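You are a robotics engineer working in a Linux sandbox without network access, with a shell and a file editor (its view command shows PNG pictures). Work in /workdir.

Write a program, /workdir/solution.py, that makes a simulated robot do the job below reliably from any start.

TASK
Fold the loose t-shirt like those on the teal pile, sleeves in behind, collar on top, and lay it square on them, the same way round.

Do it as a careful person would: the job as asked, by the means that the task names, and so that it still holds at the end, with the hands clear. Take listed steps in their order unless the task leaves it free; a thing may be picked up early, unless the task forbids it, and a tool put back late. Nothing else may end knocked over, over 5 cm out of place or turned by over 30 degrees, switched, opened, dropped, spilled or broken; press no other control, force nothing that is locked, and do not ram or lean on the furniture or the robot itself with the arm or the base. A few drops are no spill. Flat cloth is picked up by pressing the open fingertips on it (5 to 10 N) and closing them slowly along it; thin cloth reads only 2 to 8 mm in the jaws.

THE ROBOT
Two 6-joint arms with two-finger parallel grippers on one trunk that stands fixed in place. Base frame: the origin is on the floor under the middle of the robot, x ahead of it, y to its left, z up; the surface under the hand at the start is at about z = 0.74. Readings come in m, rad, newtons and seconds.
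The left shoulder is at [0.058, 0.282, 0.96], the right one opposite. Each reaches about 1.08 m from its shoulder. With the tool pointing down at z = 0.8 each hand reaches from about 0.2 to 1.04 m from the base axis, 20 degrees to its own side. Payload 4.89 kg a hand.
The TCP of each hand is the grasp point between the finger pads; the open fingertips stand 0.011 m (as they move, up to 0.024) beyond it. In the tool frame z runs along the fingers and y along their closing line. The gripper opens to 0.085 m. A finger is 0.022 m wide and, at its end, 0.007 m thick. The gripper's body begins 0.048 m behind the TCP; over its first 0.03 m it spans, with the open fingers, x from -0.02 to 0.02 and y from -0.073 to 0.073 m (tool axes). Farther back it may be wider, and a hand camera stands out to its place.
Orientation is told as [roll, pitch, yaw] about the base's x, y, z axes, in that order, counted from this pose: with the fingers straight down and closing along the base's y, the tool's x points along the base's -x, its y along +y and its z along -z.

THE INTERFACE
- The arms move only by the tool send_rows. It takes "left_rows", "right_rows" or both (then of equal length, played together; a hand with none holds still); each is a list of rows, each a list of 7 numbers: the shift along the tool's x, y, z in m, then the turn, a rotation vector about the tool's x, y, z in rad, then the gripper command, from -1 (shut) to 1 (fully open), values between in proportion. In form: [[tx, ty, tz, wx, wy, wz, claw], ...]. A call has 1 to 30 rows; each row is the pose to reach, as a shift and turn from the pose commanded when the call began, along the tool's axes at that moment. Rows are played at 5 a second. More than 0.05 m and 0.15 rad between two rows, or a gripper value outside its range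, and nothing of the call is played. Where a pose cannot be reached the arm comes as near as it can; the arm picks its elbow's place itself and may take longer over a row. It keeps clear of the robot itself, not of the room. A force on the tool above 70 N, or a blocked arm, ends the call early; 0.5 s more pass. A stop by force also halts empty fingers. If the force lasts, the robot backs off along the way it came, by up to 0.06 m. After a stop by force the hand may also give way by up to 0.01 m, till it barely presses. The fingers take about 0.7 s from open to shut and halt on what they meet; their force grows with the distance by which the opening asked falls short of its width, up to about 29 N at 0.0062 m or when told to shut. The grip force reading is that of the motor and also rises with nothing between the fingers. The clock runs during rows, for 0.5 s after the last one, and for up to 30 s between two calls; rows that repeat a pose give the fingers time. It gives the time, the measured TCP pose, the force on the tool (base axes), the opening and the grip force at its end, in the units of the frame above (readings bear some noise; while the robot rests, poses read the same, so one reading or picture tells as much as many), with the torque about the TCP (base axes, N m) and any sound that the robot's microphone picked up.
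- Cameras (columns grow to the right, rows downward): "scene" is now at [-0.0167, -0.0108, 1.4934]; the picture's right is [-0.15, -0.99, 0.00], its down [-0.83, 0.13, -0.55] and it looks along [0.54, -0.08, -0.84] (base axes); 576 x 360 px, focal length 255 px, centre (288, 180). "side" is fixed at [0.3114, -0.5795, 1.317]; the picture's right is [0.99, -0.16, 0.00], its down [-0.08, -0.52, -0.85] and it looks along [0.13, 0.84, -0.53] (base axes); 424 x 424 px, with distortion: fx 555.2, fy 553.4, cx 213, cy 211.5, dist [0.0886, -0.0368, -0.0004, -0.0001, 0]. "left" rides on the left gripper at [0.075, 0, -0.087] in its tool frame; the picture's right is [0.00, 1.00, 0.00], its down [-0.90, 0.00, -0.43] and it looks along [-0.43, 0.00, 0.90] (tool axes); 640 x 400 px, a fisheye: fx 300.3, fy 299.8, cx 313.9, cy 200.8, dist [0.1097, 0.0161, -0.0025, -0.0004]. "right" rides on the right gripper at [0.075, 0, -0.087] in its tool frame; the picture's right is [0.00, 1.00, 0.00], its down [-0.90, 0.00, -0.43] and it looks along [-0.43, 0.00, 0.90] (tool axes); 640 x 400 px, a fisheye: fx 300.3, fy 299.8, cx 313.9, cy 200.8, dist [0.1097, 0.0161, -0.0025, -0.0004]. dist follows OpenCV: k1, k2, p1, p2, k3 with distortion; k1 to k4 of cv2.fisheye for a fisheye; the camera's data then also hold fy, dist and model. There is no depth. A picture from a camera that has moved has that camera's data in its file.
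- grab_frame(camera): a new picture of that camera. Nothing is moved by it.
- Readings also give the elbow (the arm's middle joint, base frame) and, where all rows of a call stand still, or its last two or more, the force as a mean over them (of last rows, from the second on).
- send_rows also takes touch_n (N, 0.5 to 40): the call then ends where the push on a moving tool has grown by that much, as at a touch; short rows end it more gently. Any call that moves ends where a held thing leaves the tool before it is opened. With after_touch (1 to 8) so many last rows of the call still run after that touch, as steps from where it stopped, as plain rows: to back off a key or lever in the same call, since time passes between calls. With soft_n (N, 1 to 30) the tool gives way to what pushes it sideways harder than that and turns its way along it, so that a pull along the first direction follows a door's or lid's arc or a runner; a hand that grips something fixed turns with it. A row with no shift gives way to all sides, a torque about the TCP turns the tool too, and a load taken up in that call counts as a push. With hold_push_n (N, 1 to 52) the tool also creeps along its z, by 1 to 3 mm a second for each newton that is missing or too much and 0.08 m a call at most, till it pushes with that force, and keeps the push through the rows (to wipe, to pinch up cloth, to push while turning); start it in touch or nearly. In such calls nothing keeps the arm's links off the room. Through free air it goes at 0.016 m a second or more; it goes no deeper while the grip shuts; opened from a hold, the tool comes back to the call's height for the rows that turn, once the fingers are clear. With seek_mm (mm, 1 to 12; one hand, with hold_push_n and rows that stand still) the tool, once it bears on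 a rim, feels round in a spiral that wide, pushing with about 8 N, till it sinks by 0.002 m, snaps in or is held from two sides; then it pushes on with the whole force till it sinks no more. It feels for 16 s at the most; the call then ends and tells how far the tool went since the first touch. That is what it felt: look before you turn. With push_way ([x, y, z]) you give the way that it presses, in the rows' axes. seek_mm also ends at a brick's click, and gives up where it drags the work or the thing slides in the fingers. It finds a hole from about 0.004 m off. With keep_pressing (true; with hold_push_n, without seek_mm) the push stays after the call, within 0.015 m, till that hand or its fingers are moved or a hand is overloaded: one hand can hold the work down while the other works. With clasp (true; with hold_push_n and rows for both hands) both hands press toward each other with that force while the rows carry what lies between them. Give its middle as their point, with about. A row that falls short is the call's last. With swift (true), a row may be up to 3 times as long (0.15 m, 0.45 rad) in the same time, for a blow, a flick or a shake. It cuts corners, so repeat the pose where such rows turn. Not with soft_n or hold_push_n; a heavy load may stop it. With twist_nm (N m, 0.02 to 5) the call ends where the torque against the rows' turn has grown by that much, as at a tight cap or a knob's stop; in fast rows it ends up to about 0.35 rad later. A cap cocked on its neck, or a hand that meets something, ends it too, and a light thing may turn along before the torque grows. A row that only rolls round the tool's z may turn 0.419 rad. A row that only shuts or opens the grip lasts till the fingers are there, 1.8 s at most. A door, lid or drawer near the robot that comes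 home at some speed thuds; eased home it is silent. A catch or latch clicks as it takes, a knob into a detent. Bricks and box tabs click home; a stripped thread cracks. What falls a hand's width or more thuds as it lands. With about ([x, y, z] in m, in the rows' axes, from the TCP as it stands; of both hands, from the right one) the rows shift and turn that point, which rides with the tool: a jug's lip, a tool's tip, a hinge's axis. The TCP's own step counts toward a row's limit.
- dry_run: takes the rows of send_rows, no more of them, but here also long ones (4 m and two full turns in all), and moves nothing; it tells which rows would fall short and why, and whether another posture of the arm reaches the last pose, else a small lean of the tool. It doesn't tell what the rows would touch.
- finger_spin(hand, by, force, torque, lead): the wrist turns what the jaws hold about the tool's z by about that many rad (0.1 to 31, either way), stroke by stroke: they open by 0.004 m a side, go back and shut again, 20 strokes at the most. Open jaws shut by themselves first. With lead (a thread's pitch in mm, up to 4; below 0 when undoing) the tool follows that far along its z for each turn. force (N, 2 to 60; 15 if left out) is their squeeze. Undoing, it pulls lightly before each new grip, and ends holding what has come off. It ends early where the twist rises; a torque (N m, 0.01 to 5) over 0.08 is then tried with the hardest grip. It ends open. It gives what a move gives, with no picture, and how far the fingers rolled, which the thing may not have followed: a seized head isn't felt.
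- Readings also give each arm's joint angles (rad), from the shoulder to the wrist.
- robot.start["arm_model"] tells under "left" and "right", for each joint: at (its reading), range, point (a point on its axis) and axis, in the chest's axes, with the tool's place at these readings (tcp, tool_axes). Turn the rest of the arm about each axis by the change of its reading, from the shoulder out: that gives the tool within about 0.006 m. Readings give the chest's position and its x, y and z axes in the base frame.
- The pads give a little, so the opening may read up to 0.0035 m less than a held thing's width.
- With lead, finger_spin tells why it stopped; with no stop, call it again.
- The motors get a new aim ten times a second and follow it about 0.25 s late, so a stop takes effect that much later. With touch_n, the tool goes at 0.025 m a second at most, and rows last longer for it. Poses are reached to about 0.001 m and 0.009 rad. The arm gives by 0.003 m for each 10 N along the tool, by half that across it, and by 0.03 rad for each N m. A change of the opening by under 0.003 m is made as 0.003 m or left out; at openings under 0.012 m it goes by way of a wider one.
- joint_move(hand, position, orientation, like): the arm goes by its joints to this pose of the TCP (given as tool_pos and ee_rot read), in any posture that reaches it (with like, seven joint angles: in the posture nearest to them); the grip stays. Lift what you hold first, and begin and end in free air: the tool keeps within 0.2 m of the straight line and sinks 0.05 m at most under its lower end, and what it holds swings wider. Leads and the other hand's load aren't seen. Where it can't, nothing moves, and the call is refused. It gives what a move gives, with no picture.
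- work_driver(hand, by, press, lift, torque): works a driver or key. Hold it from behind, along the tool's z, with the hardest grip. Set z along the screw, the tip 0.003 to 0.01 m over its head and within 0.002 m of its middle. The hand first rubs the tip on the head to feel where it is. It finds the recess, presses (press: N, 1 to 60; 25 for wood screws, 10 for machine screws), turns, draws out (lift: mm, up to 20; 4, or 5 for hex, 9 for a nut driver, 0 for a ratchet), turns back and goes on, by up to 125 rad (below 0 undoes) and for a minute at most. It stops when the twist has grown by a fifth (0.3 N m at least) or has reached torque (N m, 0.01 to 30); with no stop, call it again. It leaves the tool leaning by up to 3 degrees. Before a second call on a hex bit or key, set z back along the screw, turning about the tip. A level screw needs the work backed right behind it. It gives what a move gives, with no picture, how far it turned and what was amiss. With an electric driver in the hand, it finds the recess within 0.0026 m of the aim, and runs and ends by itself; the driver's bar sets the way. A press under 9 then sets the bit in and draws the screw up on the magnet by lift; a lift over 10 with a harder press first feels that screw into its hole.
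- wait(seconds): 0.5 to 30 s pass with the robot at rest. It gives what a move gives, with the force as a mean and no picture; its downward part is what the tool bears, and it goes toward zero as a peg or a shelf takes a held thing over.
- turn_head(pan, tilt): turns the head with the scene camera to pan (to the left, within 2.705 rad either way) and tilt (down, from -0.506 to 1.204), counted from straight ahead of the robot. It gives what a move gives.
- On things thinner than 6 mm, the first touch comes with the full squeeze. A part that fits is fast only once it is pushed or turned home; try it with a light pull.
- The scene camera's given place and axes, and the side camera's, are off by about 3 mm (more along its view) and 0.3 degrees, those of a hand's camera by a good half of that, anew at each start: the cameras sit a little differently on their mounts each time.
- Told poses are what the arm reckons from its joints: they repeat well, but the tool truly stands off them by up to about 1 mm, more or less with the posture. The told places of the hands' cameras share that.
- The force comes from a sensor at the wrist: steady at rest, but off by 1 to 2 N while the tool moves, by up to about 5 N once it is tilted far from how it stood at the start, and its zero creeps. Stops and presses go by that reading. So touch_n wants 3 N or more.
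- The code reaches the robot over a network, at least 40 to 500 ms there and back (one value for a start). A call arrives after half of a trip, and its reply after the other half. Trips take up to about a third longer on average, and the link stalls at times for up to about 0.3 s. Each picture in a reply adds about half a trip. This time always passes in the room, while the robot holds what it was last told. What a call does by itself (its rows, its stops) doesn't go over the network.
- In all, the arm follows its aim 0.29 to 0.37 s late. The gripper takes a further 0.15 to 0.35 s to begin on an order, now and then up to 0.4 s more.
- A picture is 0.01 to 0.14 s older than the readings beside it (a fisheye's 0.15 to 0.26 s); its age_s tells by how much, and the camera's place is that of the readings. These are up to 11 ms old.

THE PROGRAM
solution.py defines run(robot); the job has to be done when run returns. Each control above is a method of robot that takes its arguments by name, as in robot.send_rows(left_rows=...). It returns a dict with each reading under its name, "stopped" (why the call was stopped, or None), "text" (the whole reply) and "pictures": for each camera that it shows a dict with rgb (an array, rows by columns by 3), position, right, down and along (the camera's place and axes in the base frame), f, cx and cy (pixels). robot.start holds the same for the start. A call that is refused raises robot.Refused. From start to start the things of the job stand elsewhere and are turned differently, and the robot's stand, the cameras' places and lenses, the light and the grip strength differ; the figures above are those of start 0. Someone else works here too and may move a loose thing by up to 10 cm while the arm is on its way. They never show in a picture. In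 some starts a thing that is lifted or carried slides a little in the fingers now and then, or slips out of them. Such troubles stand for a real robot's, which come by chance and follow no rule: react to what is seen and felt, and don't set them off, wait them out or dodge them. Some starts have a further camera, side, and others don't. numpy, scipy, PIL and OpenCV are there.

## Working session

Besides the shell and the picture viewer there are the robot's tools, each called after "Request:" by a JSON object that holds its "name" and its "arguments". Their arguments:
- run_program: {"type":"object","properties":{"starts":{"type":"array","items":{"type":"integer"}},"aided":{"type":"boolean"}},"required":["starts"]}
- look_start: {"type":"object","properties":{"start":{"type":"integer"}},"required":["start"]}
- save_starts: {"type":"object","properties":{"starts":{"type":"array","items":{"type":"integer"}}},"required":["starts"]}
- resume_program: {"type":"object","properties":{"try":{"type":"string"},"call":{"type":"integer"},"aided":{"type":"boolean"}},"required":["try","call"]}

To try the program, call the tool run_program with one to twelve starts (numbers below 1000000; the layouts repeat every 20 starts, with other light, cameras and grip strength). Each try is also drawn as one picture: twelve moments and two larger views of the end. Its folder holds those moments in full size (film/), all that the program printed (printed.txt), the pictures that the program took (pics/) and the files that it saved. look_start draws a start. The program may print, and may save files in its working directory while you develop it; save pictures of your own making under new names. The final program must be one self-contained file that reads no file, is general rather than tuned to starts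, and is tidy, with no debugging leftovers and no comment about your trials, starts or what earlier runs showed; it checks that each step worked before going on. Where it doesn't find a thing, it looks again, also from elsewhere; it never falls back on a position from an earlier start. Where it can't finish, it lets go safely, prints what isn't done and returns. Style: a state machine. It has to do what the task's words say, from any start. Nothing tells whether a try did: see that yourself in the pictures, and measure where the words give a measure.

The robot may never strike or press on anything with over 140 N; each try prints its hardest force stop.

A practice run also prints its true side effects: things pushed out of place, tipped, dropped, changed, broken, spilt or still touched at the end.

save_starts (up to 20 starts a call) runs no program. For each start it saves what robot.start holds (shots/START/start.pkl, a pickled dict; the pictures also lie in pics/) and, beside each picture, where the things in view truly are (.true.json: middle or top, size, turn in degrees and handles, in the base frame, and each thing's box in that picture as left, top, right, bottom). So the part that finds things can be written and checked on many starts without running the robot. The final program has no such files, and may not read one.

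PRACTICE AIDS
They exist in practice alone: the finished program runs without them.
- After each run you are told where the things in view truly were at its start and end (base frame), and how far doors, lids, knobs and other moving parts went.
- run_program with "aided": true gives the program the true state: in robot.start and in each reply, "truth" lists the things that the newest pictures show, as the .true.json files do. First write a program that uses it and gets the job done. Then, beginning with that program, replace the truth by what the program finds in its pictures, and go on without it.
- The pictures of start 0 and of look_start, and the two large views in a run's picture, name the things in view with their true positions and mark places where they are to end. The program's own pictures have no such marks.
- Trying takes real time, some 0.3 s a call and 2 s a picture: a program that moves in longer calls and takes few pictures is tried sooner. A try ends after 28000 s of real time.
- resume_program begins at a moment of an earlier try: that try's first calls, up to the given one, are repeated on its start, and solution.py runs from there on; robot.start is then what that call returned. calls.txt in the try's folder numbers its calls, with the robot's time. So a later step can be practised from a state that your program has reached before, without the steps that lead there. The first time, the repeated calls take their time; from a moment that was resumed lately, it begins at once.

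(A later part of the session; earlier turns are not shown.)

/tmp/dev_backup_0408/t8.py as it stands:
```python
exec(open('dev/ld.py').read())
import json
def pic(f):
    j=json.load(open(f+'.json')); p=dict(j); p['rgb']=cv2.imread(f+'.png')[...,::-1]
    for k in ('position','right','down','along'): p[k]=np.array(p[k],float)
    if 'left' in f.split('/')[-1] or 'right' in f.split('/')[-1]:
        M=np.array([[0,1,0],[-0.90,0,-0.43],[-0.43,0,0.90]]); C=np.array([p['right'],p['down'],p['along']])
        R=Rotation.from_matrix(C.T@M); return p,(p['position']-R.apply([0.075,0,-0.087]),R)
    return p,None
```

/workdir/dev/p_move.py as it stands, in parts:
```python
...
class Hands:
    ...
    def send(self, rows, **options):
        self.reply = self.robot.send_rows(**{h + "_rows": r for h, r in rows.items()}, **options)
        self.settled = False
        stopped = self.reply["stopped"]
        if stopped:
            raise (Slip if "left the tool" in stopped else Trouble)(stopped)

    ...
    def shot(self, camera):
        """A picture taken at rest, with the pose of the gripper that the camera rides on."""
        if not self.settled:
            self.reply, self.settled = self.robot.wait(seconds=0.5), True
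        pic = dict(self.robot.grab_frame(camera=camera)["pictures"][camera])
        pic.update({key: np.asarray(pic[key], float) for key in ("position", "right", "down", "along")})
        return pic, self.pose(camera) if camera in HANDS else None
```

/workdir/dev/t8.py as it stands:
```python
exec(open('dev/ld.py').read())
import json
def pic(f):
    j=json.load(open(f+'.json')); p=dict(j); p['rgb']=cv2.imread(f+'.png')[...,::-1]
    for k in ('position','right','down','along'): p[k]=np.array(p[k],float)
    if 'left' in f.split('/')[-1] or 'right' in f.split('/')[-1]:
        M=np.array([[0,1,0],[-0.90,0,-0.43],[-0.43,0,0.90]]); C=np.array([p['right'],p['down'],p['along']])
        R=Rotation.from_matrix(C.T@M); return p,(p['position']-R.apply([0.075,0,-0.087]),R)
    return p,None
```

Request:
{"name": "run_program", "arguments": {"starts": [2220,2221,2222,2223,2224,2225,2226,2227,2228,2229]}}

```text
start 2220: the program ran to its end; ended at 131 s after 82 calls; force stops 0; side effects: none; picture: runs/029_start2220/film.png
truly, at the start (base frame, m): teal t-shirt middle [0.539, -0.014, 0.742], its own corners (two of the hem, then the upper outer ends) [[0.309, 0.154, 0.742], [0.306, -0.179, 0.742], [0.652, -0.267, 0.743], [0.656, 0.237, 0.743]], the middle of its top edge [0.742, -0.015, 0.742], 100% lying open; folded teal t-shirt middle [0.374, -0.401, 0.771], turned -61.0 degrees; folded teal t-shirt middle [0.376, -0.393, 0.75], turned -63.0 degrees
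truly, at the end (base frame, m): teal t-shirt middle [0.357, -0.41, 0.795], its own corners (two of the hem, then the upper outer ends) [[0.42, -0.328, 0.786], [0.473, -0.419, 0.787], [0.36, -0.344, 0.803], [0.397, -0.398, 0.79]], the middle of its top edge [0.454, -0.351, 0.783], 27% lying open; folded teal t-shirt middle [0.373, -0.401, 0.771], turned -61.0 degrees; folded teal t-shirt middle [0.375, -0.393, 0.75], turned -63.0 degrees
truly, parts that move: brown mailer left inner wall turns from 90 (shut) to 0 (open) degrees: 0 at the start, 0 to 0 on the way, 0 at the end; brown mailer left wall top turns from 90 (shut) to 0 (open) degrees: 0 at the start, 0 to 0 on the way, 0 at the end; brown mailer left outer wall turns from 90 (shut) to 0 (open) degrees: -0 at the start, -0 to -0 on the way, -0 at the end; brown mailer left front ear turns from 90 (shut) to 0 (open) degrees: -0 at the start, -0 to -0 on the way, -0 at the end; brown mailer left back ear turns from 90 (shut) to 0 (open) degrees: 0 at the start, 0 to 0 on the way, 0 at the end; brown mailer left lid wing turns from 90 (shut) to 0 (open) degrees: 0 at the start, 0 to 0 on the way, 0 at the end
Done: the shirt lies folded on its pile.

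start 2221: the program ran to its end; ended at 117 s after 82 calls; force stops 0; side effects: none; picture: runs/029_start2221/film.png
truly, at the start (base frame, m): teal t-shirt middle [0.506, 0.06, 0.742], its own corners (two of the hem, then the upper outer ends) [[0.255, 0.195, 0.742], [0.298, -0.135, 0.742], [0.653, -0.175, 0.743], [0.587, 0.325, 0.743]], the middle of its top edge [0.707, 0.086, 0.742], 100% lying open; folded teal t-shirt middle [0.366, -0.332, 0.771], turned -118.0 degrees; folded teal t-shirt middle [0.374, -0.329, 0.75], turned -120.0 degrees
truly, at the end (base frame, m): teal t-shirt middle [0.35, -0.326, 0.794], its own corners (two of the hem, then the upper outer ends) [[0.455, -0.313, 0.79], [0.413, -0.397, 0.788], [0.404, -0.316, 0.798], [0.382, -0.381, 0.791]], the middle of its top edge [0.447, -0.387, 0.783], 28% lying open; folded teal t-shirt middle [0.365, -0.332, 0.771], turned -118.0 degrees; folded teal t-shirt middle [0.373, -0.329, 0.75], turned -120.0 degrees
Done: the shirt lies folded on its pile.

start 2222: the program ran to its end; ended at 127 s after 82 calls; force stops 0; side effects: none; picture: runs/029_start2222/film.png
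truly, at the start (base frame, m): teal t-shirt middle [0.512, 0.07, 0.742], its own corners (two of the hem, then the upper outer ends) [[0.251, 0.184, 0.742], [0.321, -0.142, 0.742], [0.676, -0.153, 0.743], [0.571, 0.34, 0.743]], the middle of its top edge [0.71, 0.112, 0.742], 100% lying open; folded teal t-shirt middle [0.492, -0.442, 0.771], turned -99.0 degrees; folded teal t-shirt middle [0.498, -0.437, 0.75], turned -102.0 degrees
truly, at the end (base frame, m): teal t-shirt middle [0.478, -0.439, 0.793], its own corners (two of the hem, then the upper outer ends) [[0.564, -0.431, 0.789], [0.548, -0.481, 0.79], [0.546, -0.402, 0.796], [0.543, -0.487, 0.792]], the middle of its top edge [0.595, -0.459, 0.783], 29% lying open; folded teal t-shirt middle [0.491, -0.442, 0.771], turned -99.0 degrees; folded teal t-shirt middle [0.498, -0.437, 0.75], turned -102.0 degrees
truly, parts that move: brown mailer left inner wall turns from 90 (shut) to 0 (open) degrees: 0 at the start, 0 to 0 on the way, 0 at the end; brown mailer left wall top turns from 90 (shut) to 0 (open) degrees: 0 at the start, 0 to 0 on the way, 0 at the end; brown mailer left outer wall turns from 90 (shut) to 0 (open) degrees: -0 at the start, -0 to -0 on the way, -0 at the end; brown mailer left back ear turns from 90 (shut) to 0 (open) degrees: 0 at the start, 0 to 0 on the way, 0 at the end; brown mailer left lid wing turns from 90 (shut) to 0 (open) degrees: 0 at the start, 0 to 0 on the way, 0 at the end
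Done: the shirt lies folded on its pile.

start 2223: the program ran to its end; ended at 146 s after 89 calls; force stops 0; side effects: none; picture: runs/029_start2223/film.png
truly, at the start (base frame, m): teal t-shirt middle [0.478, 0.013, 0.742], its own corners (two of the hem, then the upper outer ends) [[0.23, 0.154, 0.742], [0.265, -0.177, 0.742], [0.619, -0.226, 0.743], [0.566, 0.276, 0.743]], the middle of its top edge [0.68, 0.034, 0.742], 100% lying open; folded teal t-shirt middle [0.484, -0.442, 0.771], turned -70.0 degrees; folded teal t-shirt middle [0.487, -0.434, 0.75], turned -72.0 degrees
truly, at the end (base frame, m): teal t-shirt middle [0.464, -0.446, 0.794], its own corners (two of the hem, then the upper outer ends) [[0.524, -0.38, 0.784], [0.541, -0.459, 0.798], [0.501, -0.38, 0.803], [0.533, -0.444, 0.79]], the middle of its top edge [0.575, -0.405, 0.783], 29% lying open; folded teal t-shirt middle [0.482, -0.443, 0.771], turned -70.0 degrees; folded teal t-shirt middle [0.487, -0.434, 0.75], turned -73.0 degrees
truly, parts that move: brown mailer left inner wall turns from 90 (shut) to 0 (open) degrees: 0 at the start, 0 to 0 on the way, 0 at the end; brown mailer left back ear turns from 90 (shut) to 0 (open) degrees: 0 at the start, 0 to 0 on the way, 0 at the end; brown mailer left lid wing turns from 90 (shut) to 0 (open) degrees: 0 at the start, 0 to 0 on the way, 0 at the end
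Done: the shirt lies folded on its pile.

start 2224: the program ran to its end; ended at 169 s after 92 calls; force stops 0; side effects: none; picture: runs/029_start2224/film.png
truly, at the start (base frame, m): teal t-shirt middle [0.477, 0.009, 0.742], its own corners (two of the hem, then the upper outer ends) [[0.213, 0.118, 0.742], [0.29, -0.206, 0.742], [0.647, -0.209, 0.743], [0.53, 0.281, 0.743]], the middle of its top edge [0.674, 0.056, 0.742], 100% lying open; folded teal t-shirt middle [0.385, -0.423, 0.771], turned -79.0 degrees; folded teal t-shirt middle [0.389, -0.416, 0.75], turned -82.0 degrees
truly, at the end (base frame, m): teal t-shirt middle [0.371, -0.428, 0.794], its own corners (two of the hem, then the upper outer ends) [[0.446, -0.381, 0.784], [0.471, -0.471, 0.786], [0.398, -0.366, 0.802], [0.424, -0.476, 0.8]], the middle of its top edge [0.481, -0.403, 0.783], 27% lying open; folded teal t-shirt middle [0.384, -0.424, 0.771], turned -79.0 degrees; folded teal t-shirt middle [0.389, -0.416, 0.75], turned -82.0 degrees
truly, parts that move: brown mailer left inner wall turns from 90 (shut) to 0 (open) degrees: 0 at the start, 0 to 0 on the way, 0 at the end
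Trouble: the shirt has been moved
Done: the shirt lies folded on its pile.

start 2225: the program ran to its end; ended at 121 s after 82 calls; force stops 0; side effects: none; picture: runs/029_start2225/film.png
truly, at the start (base frame, m): teal t-shirt middle [0.497, 0.13, 0.742], its own corners (two of the hem, then the upper outer ends) [[0.283, 0.319, 0.742], [0.25, -0.013, 0.742], [0.585, -0.131, 0.743], [0.636, 0.37, 0.743]], the middle of its top edge [0.699, 0.111, 0.742], 100% lying open; folded teal t-shirt middle [0.459, -0.355, 0.771], turned -56.0 degrees; folded teal t-shirt middle [0.461, -0.347, 0.75], turned -59.0 degrees
truly, at the end (base frame, m): teal t-shirt middle [0.448, -0.366, 0.794], its own corners (two of the hem, then the upper outer ends) [[0.506, -0.293, 0.79], [0.513, -0.347, 0.797], [0.458, -0.292, 0.797], [0.519, -0.381, 0.795]], the middle of its top edge [0.549, -0.311, 0.783], 27% lying open; folded teal t-shirt middle [0.459, -0.355, 0.771], turned -56.0 degrees; folded teal t-shirt middle [0.46, -0.347, 0.75], turned -59.0 degrees
Done: the shirt lies folded on its pile.

start 2226: the program ran to its end; ended at 123 s after 83 calls; force stops 0; side effects: none; picture: runs/029_start2226/film.png
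truly, at the start (base frame, m): teal t-shirt middle [0.501, 0.008, 0.742], its own corners (two of the hem, then the upper outer ends) [[0.244, 0.131, 0.742], [0.302, -0.196, 0.742], [0.657, -0.22, 0.742], [0.57, 0.277, 0.743]], the middle of its top edge [0.701, 0.044, 0.742], 100% lying open; folded teal t-shirt middle [0.353, -0.385, 0.771], turned -112.0 degrees; folded teal t-shirt middle [0.36, -0.382, 0.75], turned -115.0 degrees
truly, at the end (base frame, m): teal t-shirt middle [0.335, -0.378, 0.795], its own corners (two of the hem, then the upper outer ends) [[0.426, -0.386, 0.787], [0.401, -0.427, 0.792], [0.39, -0.341, 0.797], [0.39, -0.396, 0.789]], the middle of its top edge [0.44, -0.423, 0.783], 27% lying open; folded teal t-shirt middle [0.352, -0.385, 0.771], turned -112.0 degrees; folded teal t-shirt middle [0.36, -0.382, 0.75], turned -115.0 degrees
truly, parts that move: brown mailer left inner wall turns from 90 (shut) to 0 (open) degrees: 0 at the start, 0 to 0 on the way, 0 at the end; brown mailer left wall top turns from 90 (shut) to 0 (open) degrees: 0 at the start, 0 to 0 on the way, 0 at the end
Done: the shirt lies folded on its pile.

start 2227: the program ran to its end; ended at 134 s after 81 calls; force stops 0; side effects: none; picture: runs/029_start2227/film.png
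truly, at the start (base frame, m): teal t-shirt middle [0.54, 0.176, 0.742], its own corners (two of the hem, then the upper outer ends) [[0.278, 0.29, 0.742], [0.349, -0.036, 0.742], [0.706, -0.046, 0.743], [0.598, 0.447, 0.743]], the middle of its top edge [0.738, 0.22, 0.742], 100% lying open; folded teal t-shirt middle [0.475, -0.292, 0.771], turned -70.0 degrees; folded teal t-shirt middle [0.478, -0.285, 0.75], turned -72.0 degrees
truly, at the end (base frame, m): teal t-shirt middle [0.462, -0.297, 0.795], its own corners (two of the hem, then the upper outer ends) [[0.535, -0.232, 0.793], [0.547, -0.313, 0.792], [0.496, -0.225, 0.803], [0.507, -0.315, 0.802]], the middle of its top edge [0.564, -0.251, 0.783], 27% lying open; folded teal t-shirt middle [0.475, -0.292, 0.771], turned -70.0 degrees; folded teal t-shirt middle [0.478, -0.285, 0.75], turned -72.0 degrees
Done: the shirt lies folded on its pile.

start 2228: the program ran to its end; ended at 133 s after 81 calls; force stops 0; side effects: none; picture: runs/029_start2228/film.png
truly, at the start (base frame, m): teal t-shirt middle [0.534, 0.049, 0.742], its own corners (two of the hem, then the upper outer ends) [[0.277, 0.172, 0.742], [0.335, -0.155, 0.742], [0.691, -0.179, 0.743], [0.603, 0.318, 0.743]], the middle of its top edge [0.734, 0.085, 0.742], 100% lying open; folded teal t-shirt middle [0.41, -0.376, 0.771], turned -65.0 degrees; folded teal t-shirt middle [0.413, -0.368, 0.75], turned -67.0 degrees
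truly, at the end (base frame, m): teal t-shirt middle [0.395, -0.384, 0.794], its own corners (two of the hem, then the upper outer ends) [[0.459, -0.329, 0.786], [0.481, -0.392, 0.794], [0.423, -0.331, 0.795], [0.473, -0.396, 0.793]], the middle of its top edge [0.501, -0.335, 0.783], 29% lying open; folded teal t-shirt middle [0.409, -0.376, 0.771], turned -65.0 degrees; folded teal t-shirt middle [0.412, -0.368, 0.75], turned -67.0 degrees
truly, parts that move: brown mailer left inner wall turns from 90 (shut) to 0 (open) degrees: 0 at the start, 0 to 0 on the way, 0 at the end; brown mailer left wall top turns from 90 (shut) to 0 (open) degrees: 0 at the start, 0 to 0 on the way, 0 at the end; brown mailer left outer wall turns from 90 (shut) to 0 (open) degrees: -0 at the start, -0 to -0 on the way, -0 at the end; brown mailer left back ear turns from 90 (shut) to 0 (open) degrees: 0 at the start, 0 to 0 on the way, 0 at the end; brown mailer left lid wing turns from 90 (shut) to 0 (open) degrees: 0 at the start, 0 to 0 on the way, 0 at the end
Done: the shirt lies folded on its pile.

start 2229: the program ran to its end; ended at 142 s after 86 calls; force stops 0; side effects: none; picture: runs/029_start2229/film.png
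truly, at the start (base frame, m): teal t-shirt middle [0.511, -0.014, 0.742], its own corners (two of the hem, then the upper outer ends) [[0.264, 0.128, 0.742], [0.298, -0.203, 0.742], [0.651, -0.254, 0.743], [0.6, 0.248, 0.743]], the middle of its top edge [0.713, 0.006, 0.742], 100% lying open; folded teal t-shirt middle [0.51, -0.387, 0.771], turned -112.0 degrees; folded teal t-shirt middle [0.518, -0.384, 0.75], turned -115.0 degrees
truly, at the end (base frame, m): teal t-shirt middle [0.5, -0.376, 0.796], its own corners (two of the hem, then the upper outer ends) [[0.588, -0.375, 0.79], [0.57, -0.454, 0.793], [0.565, -0.34, 0.809], [0.548, -0.389, 0.79]], the middle of its top edge [0.597, -0.43, 0.783], 28% lying open; folded teal t-shirt middle [0.509, -0.387, 0.771], turned -112.0 degrees; folded teal t-shirt middle [0.517, -0.383, 0.75], turned -115.0 degrees
truly, parts that move: brown mailer left inner wall turns from 90 (shut) to 0 (open) degrees: 0 at the start, 0 to 0 on the way, 0 at the end
Done: the shirt lies folded on its pile.
```

```bash
cd /workdir && python3 dev/t15.py 029 <<'E'
2220 0.373 -0.401 -61 0.454 -0.351
2221 0.365 -0.332 -118 0.447 -0.387
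2222 0.491 -0.442 -99 0.595 -0.459
2223 0.482 -0.443 -70 0.575 -0.405
2224 0.384 -0.424 -79 0.481 -0.403
2225 0.459 -0.355 -56 0.549 -0.311
2226 0.352 -0.385 -112 0.44 -0.423
2227 0.475 -0.292 -70 0.564 -0.251
2228 0.409 -0.376 -65 0.501 -0.335
2229 0.509 -0.387 -112 0.597 -0.43
E
for d in runs/028_* runs/029_*; do echo -n "${d##*start} "; awk '{print $4}' $d/calls.txt | sed 's/send_rows/s/;s/grab_frame/g/;s/dry_run/d/;s/wait/w/' | tr -d '\n' | sed -E 's/d+/D/g'; echo; done; sed -n 18,24p runs/029_start2224/calls.txt | cut -c1-200
```

```text
start | neck along(from pile fold edge; pile notch ~213) across | silhouette vs pile box 229x189 (+ = sticks out): fold collar left right | width at fold, shoulder
2220 | 210 4 | 7 -3 3 5 | 174 197
2221 | 213 -10 | 4 -1 6 5 | 177 200
2222 | 220 -1 | 14 4 8 5 | 169 202
2223 | 215 4 | 13 -4 14 0 | 171 202
2224 | 214 2 | 2 1 -2 11 | 173 199
2225 | 214 -14 | 6 0 -4 0 | 170 185
2226 | 210 -2 | 9 -2 -1 -3 | 169 185
2227 | 212 8 | 6 0 4 8 | 170 199
2228 | 215 -2 | 15 -6 0 5 | 167 191
2229 | 212 -7 | 4 -2 11 -3 | 170 197
2230 gswgswgswggDswggssssssswggDswggssssssswggswgswgswggDswggssssswgssssswgswg
2231 gswgswgswggDswggssssssswggDswggssssssswggswgswgswggDswggssssswgssssswgswg
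2232 gswgswgswggDswggssssssswggDswggssssssswggswgswgswggDswggsssssswgssssswgswg
2233 gswgswgswggDswggssssssswggDswggssssssswggswgswgswggDswggssssswgssssswgswg
2234 gswgswgswggDswggssssssswggDswggssssssswggswgswgswggDswggssssswgssssswgswg
2235 gswgswgswggDswggssssssswggDswggssssssswggswgswgswggDswggssssswgssssswgswg
2236 gswgswgswggDswggssssssswggDswggssssssswggswgswgswggDswggssssswgssssswgswg
2237 gswgswgswggDswggssssssswggDswggssssssssssswggswgswgswggDswggssssswgssssswgswg
2238 gswgswgswggDswggssssssswggDswggssssssssssswggswgswgswggDswggssssswgssssswgswg
2239 gswgswgswggDswggssssssswggDswggssssssswggswgswgswggDswggssssswgssssswgswg
2220 gswgswgswggDswggssssssswggDswggssssssswggswgswgswggDswggssssswgssssswgswg
2221 gswgswgswggDswggssssssswggDswggssssssswggswgswgswggDswggssssswgssssswgswg
2222 gswgswgswggDswggssssssswggDswggssssssswggswgswgswggDswggssssswgssssswgswg
2223 gswgswgswggDswggssssssswggDswggssssssswggswgswgswggDswggssssswgssssswgswg
2224 gswgswgswggDswggssssssswggDswggsswggDswggssssssswggswgswgswggDswggssssswgssssswgswg
2225 gswgswgswggDswggssssssswggDswggssssssswggswgswgswggDswggssssswgssssswgswg
2226 gswgswgswggDswggssssssswggDswggssssssswggswgswgswggDswggssssswgssssswgswg
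2227 gswgswgswggDswggssssssswggDswggssssssswggswgswgswggDswggssssswgssssswgswg
2228 gswgswgswggDswggssssssswggDswggssssssswggswgswgswggDswggssssswgssssswgswg
2229 gswgswgswggDswggssssssswggDswggssssssssssswggswgswgswggDswggssssswgssssswgswg
18 24.8 s send_rows
19 27.0 s send_rows
20 35.0 s send_rows
21 40.5 s send_rows
22 42.2 s send_rows
23 44.4 s send_rows
24 48.8 s send_rows
```

View /workdir/pics/m.png

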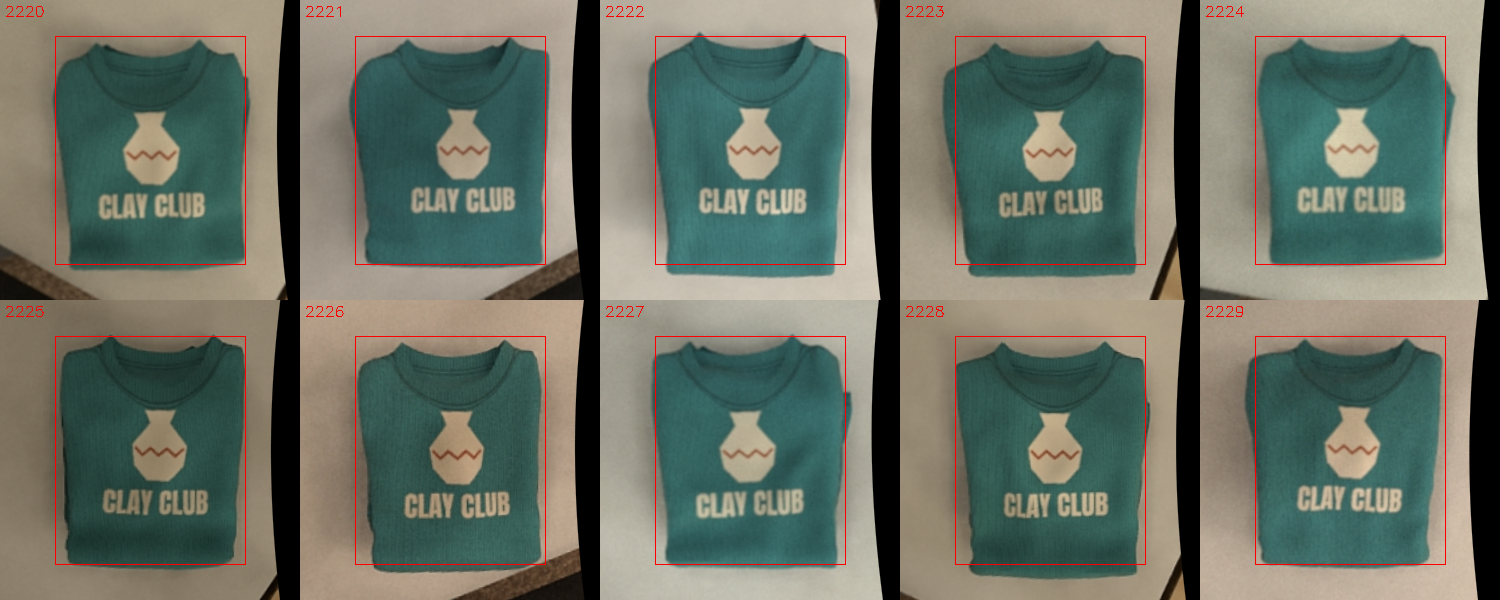

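View /workdir/runs/029_start2224/film.png

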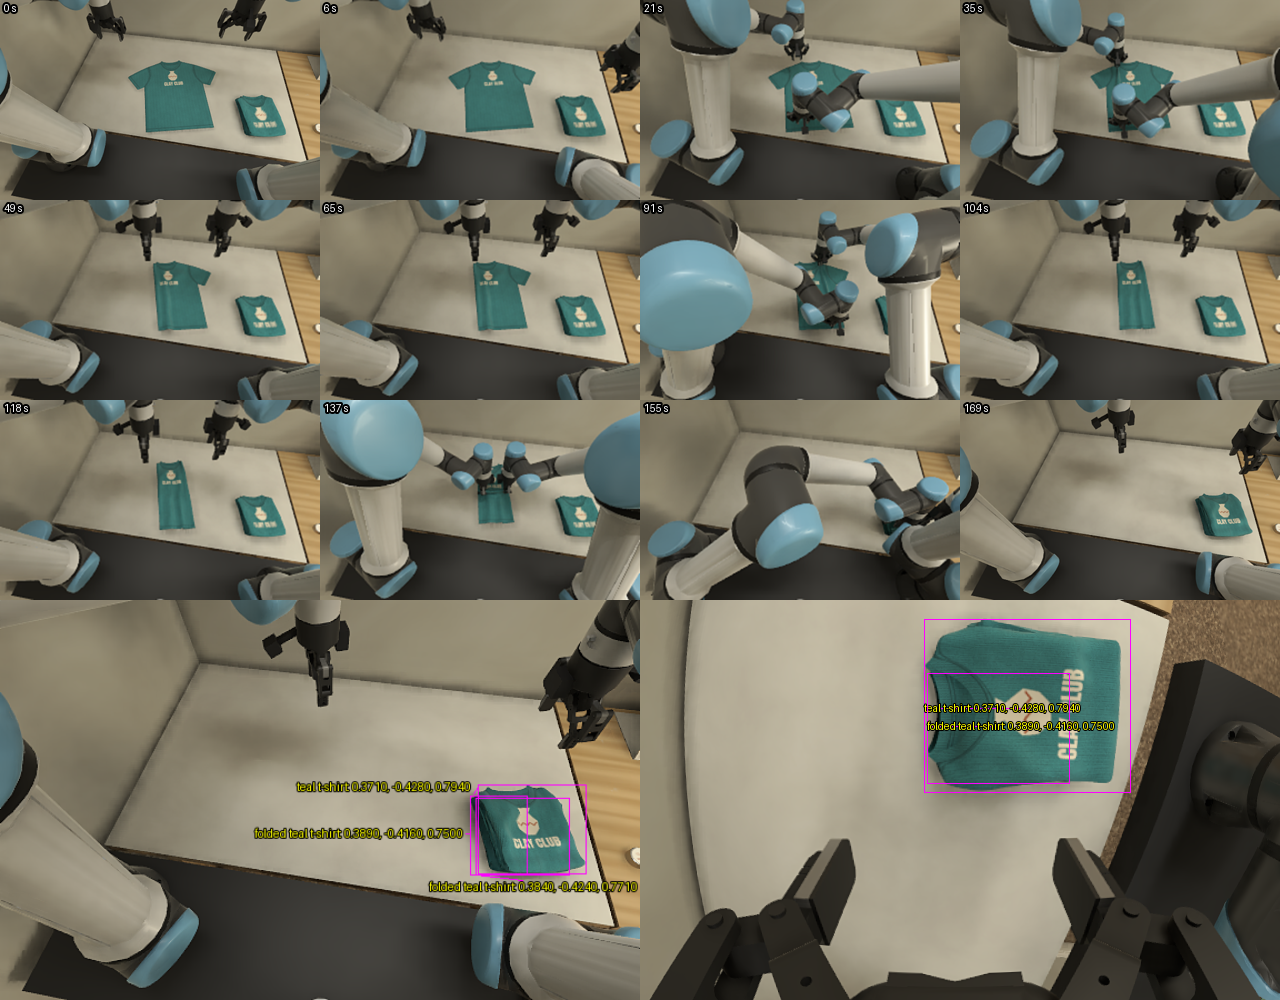

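```bash
cd /workdir && paste <(tail -21 runs/028_start2232/calls.txt | head -10) <(tail -20 runs/028_start2231/calls.txt | head -10); md5sum solution.py runs/028_start2230/solution.py runs/029_start2229/solution.py; python3 -m pyflakes solution.py; grep -nE "open\(|pickle|truth|imwrite|import time|print\(" solution.py
```

```text
64 101.5 s wait	62 88.5 s wait
65 101.9 s grab_frame	63 88.7 s grab_frame
66 102.4 s grab_frame	64 88.9 s grab_frame
67 104.2 s send_rows	65 90.3 s send_rows
68 106.4 s send_rows	66 92.3 s send_rows
69 110.0 s send_rows	67 100.9 s send_rows
70 113.3 s send_rows	68 104.1 s send_rows
71 116.7 s send_rows	69 108.4 s send_rows
72 120.1 s send_rows	70 109.6 s wait
73 121.5 s wait	71 109.7 s grab_frame
3ffef756cbedda2fb341a7b4c0232160  solution.py
3ffef756cbedda2fb341a7b4c0232160  runs/028_start2230/solution.py
3ffef756cbedda2fb341a7b4c0232160  runs/029_start2229/solution.py
580:            print("Done: the shirt lies folded on its pile.")
596:        print(f"Trouble: {trouble}")
610:        print(f"Not done: {left} ({reason}).")
789:                print(f"Trouble while letting go: {trouble}")
python3.13: No module named pyflakes
```

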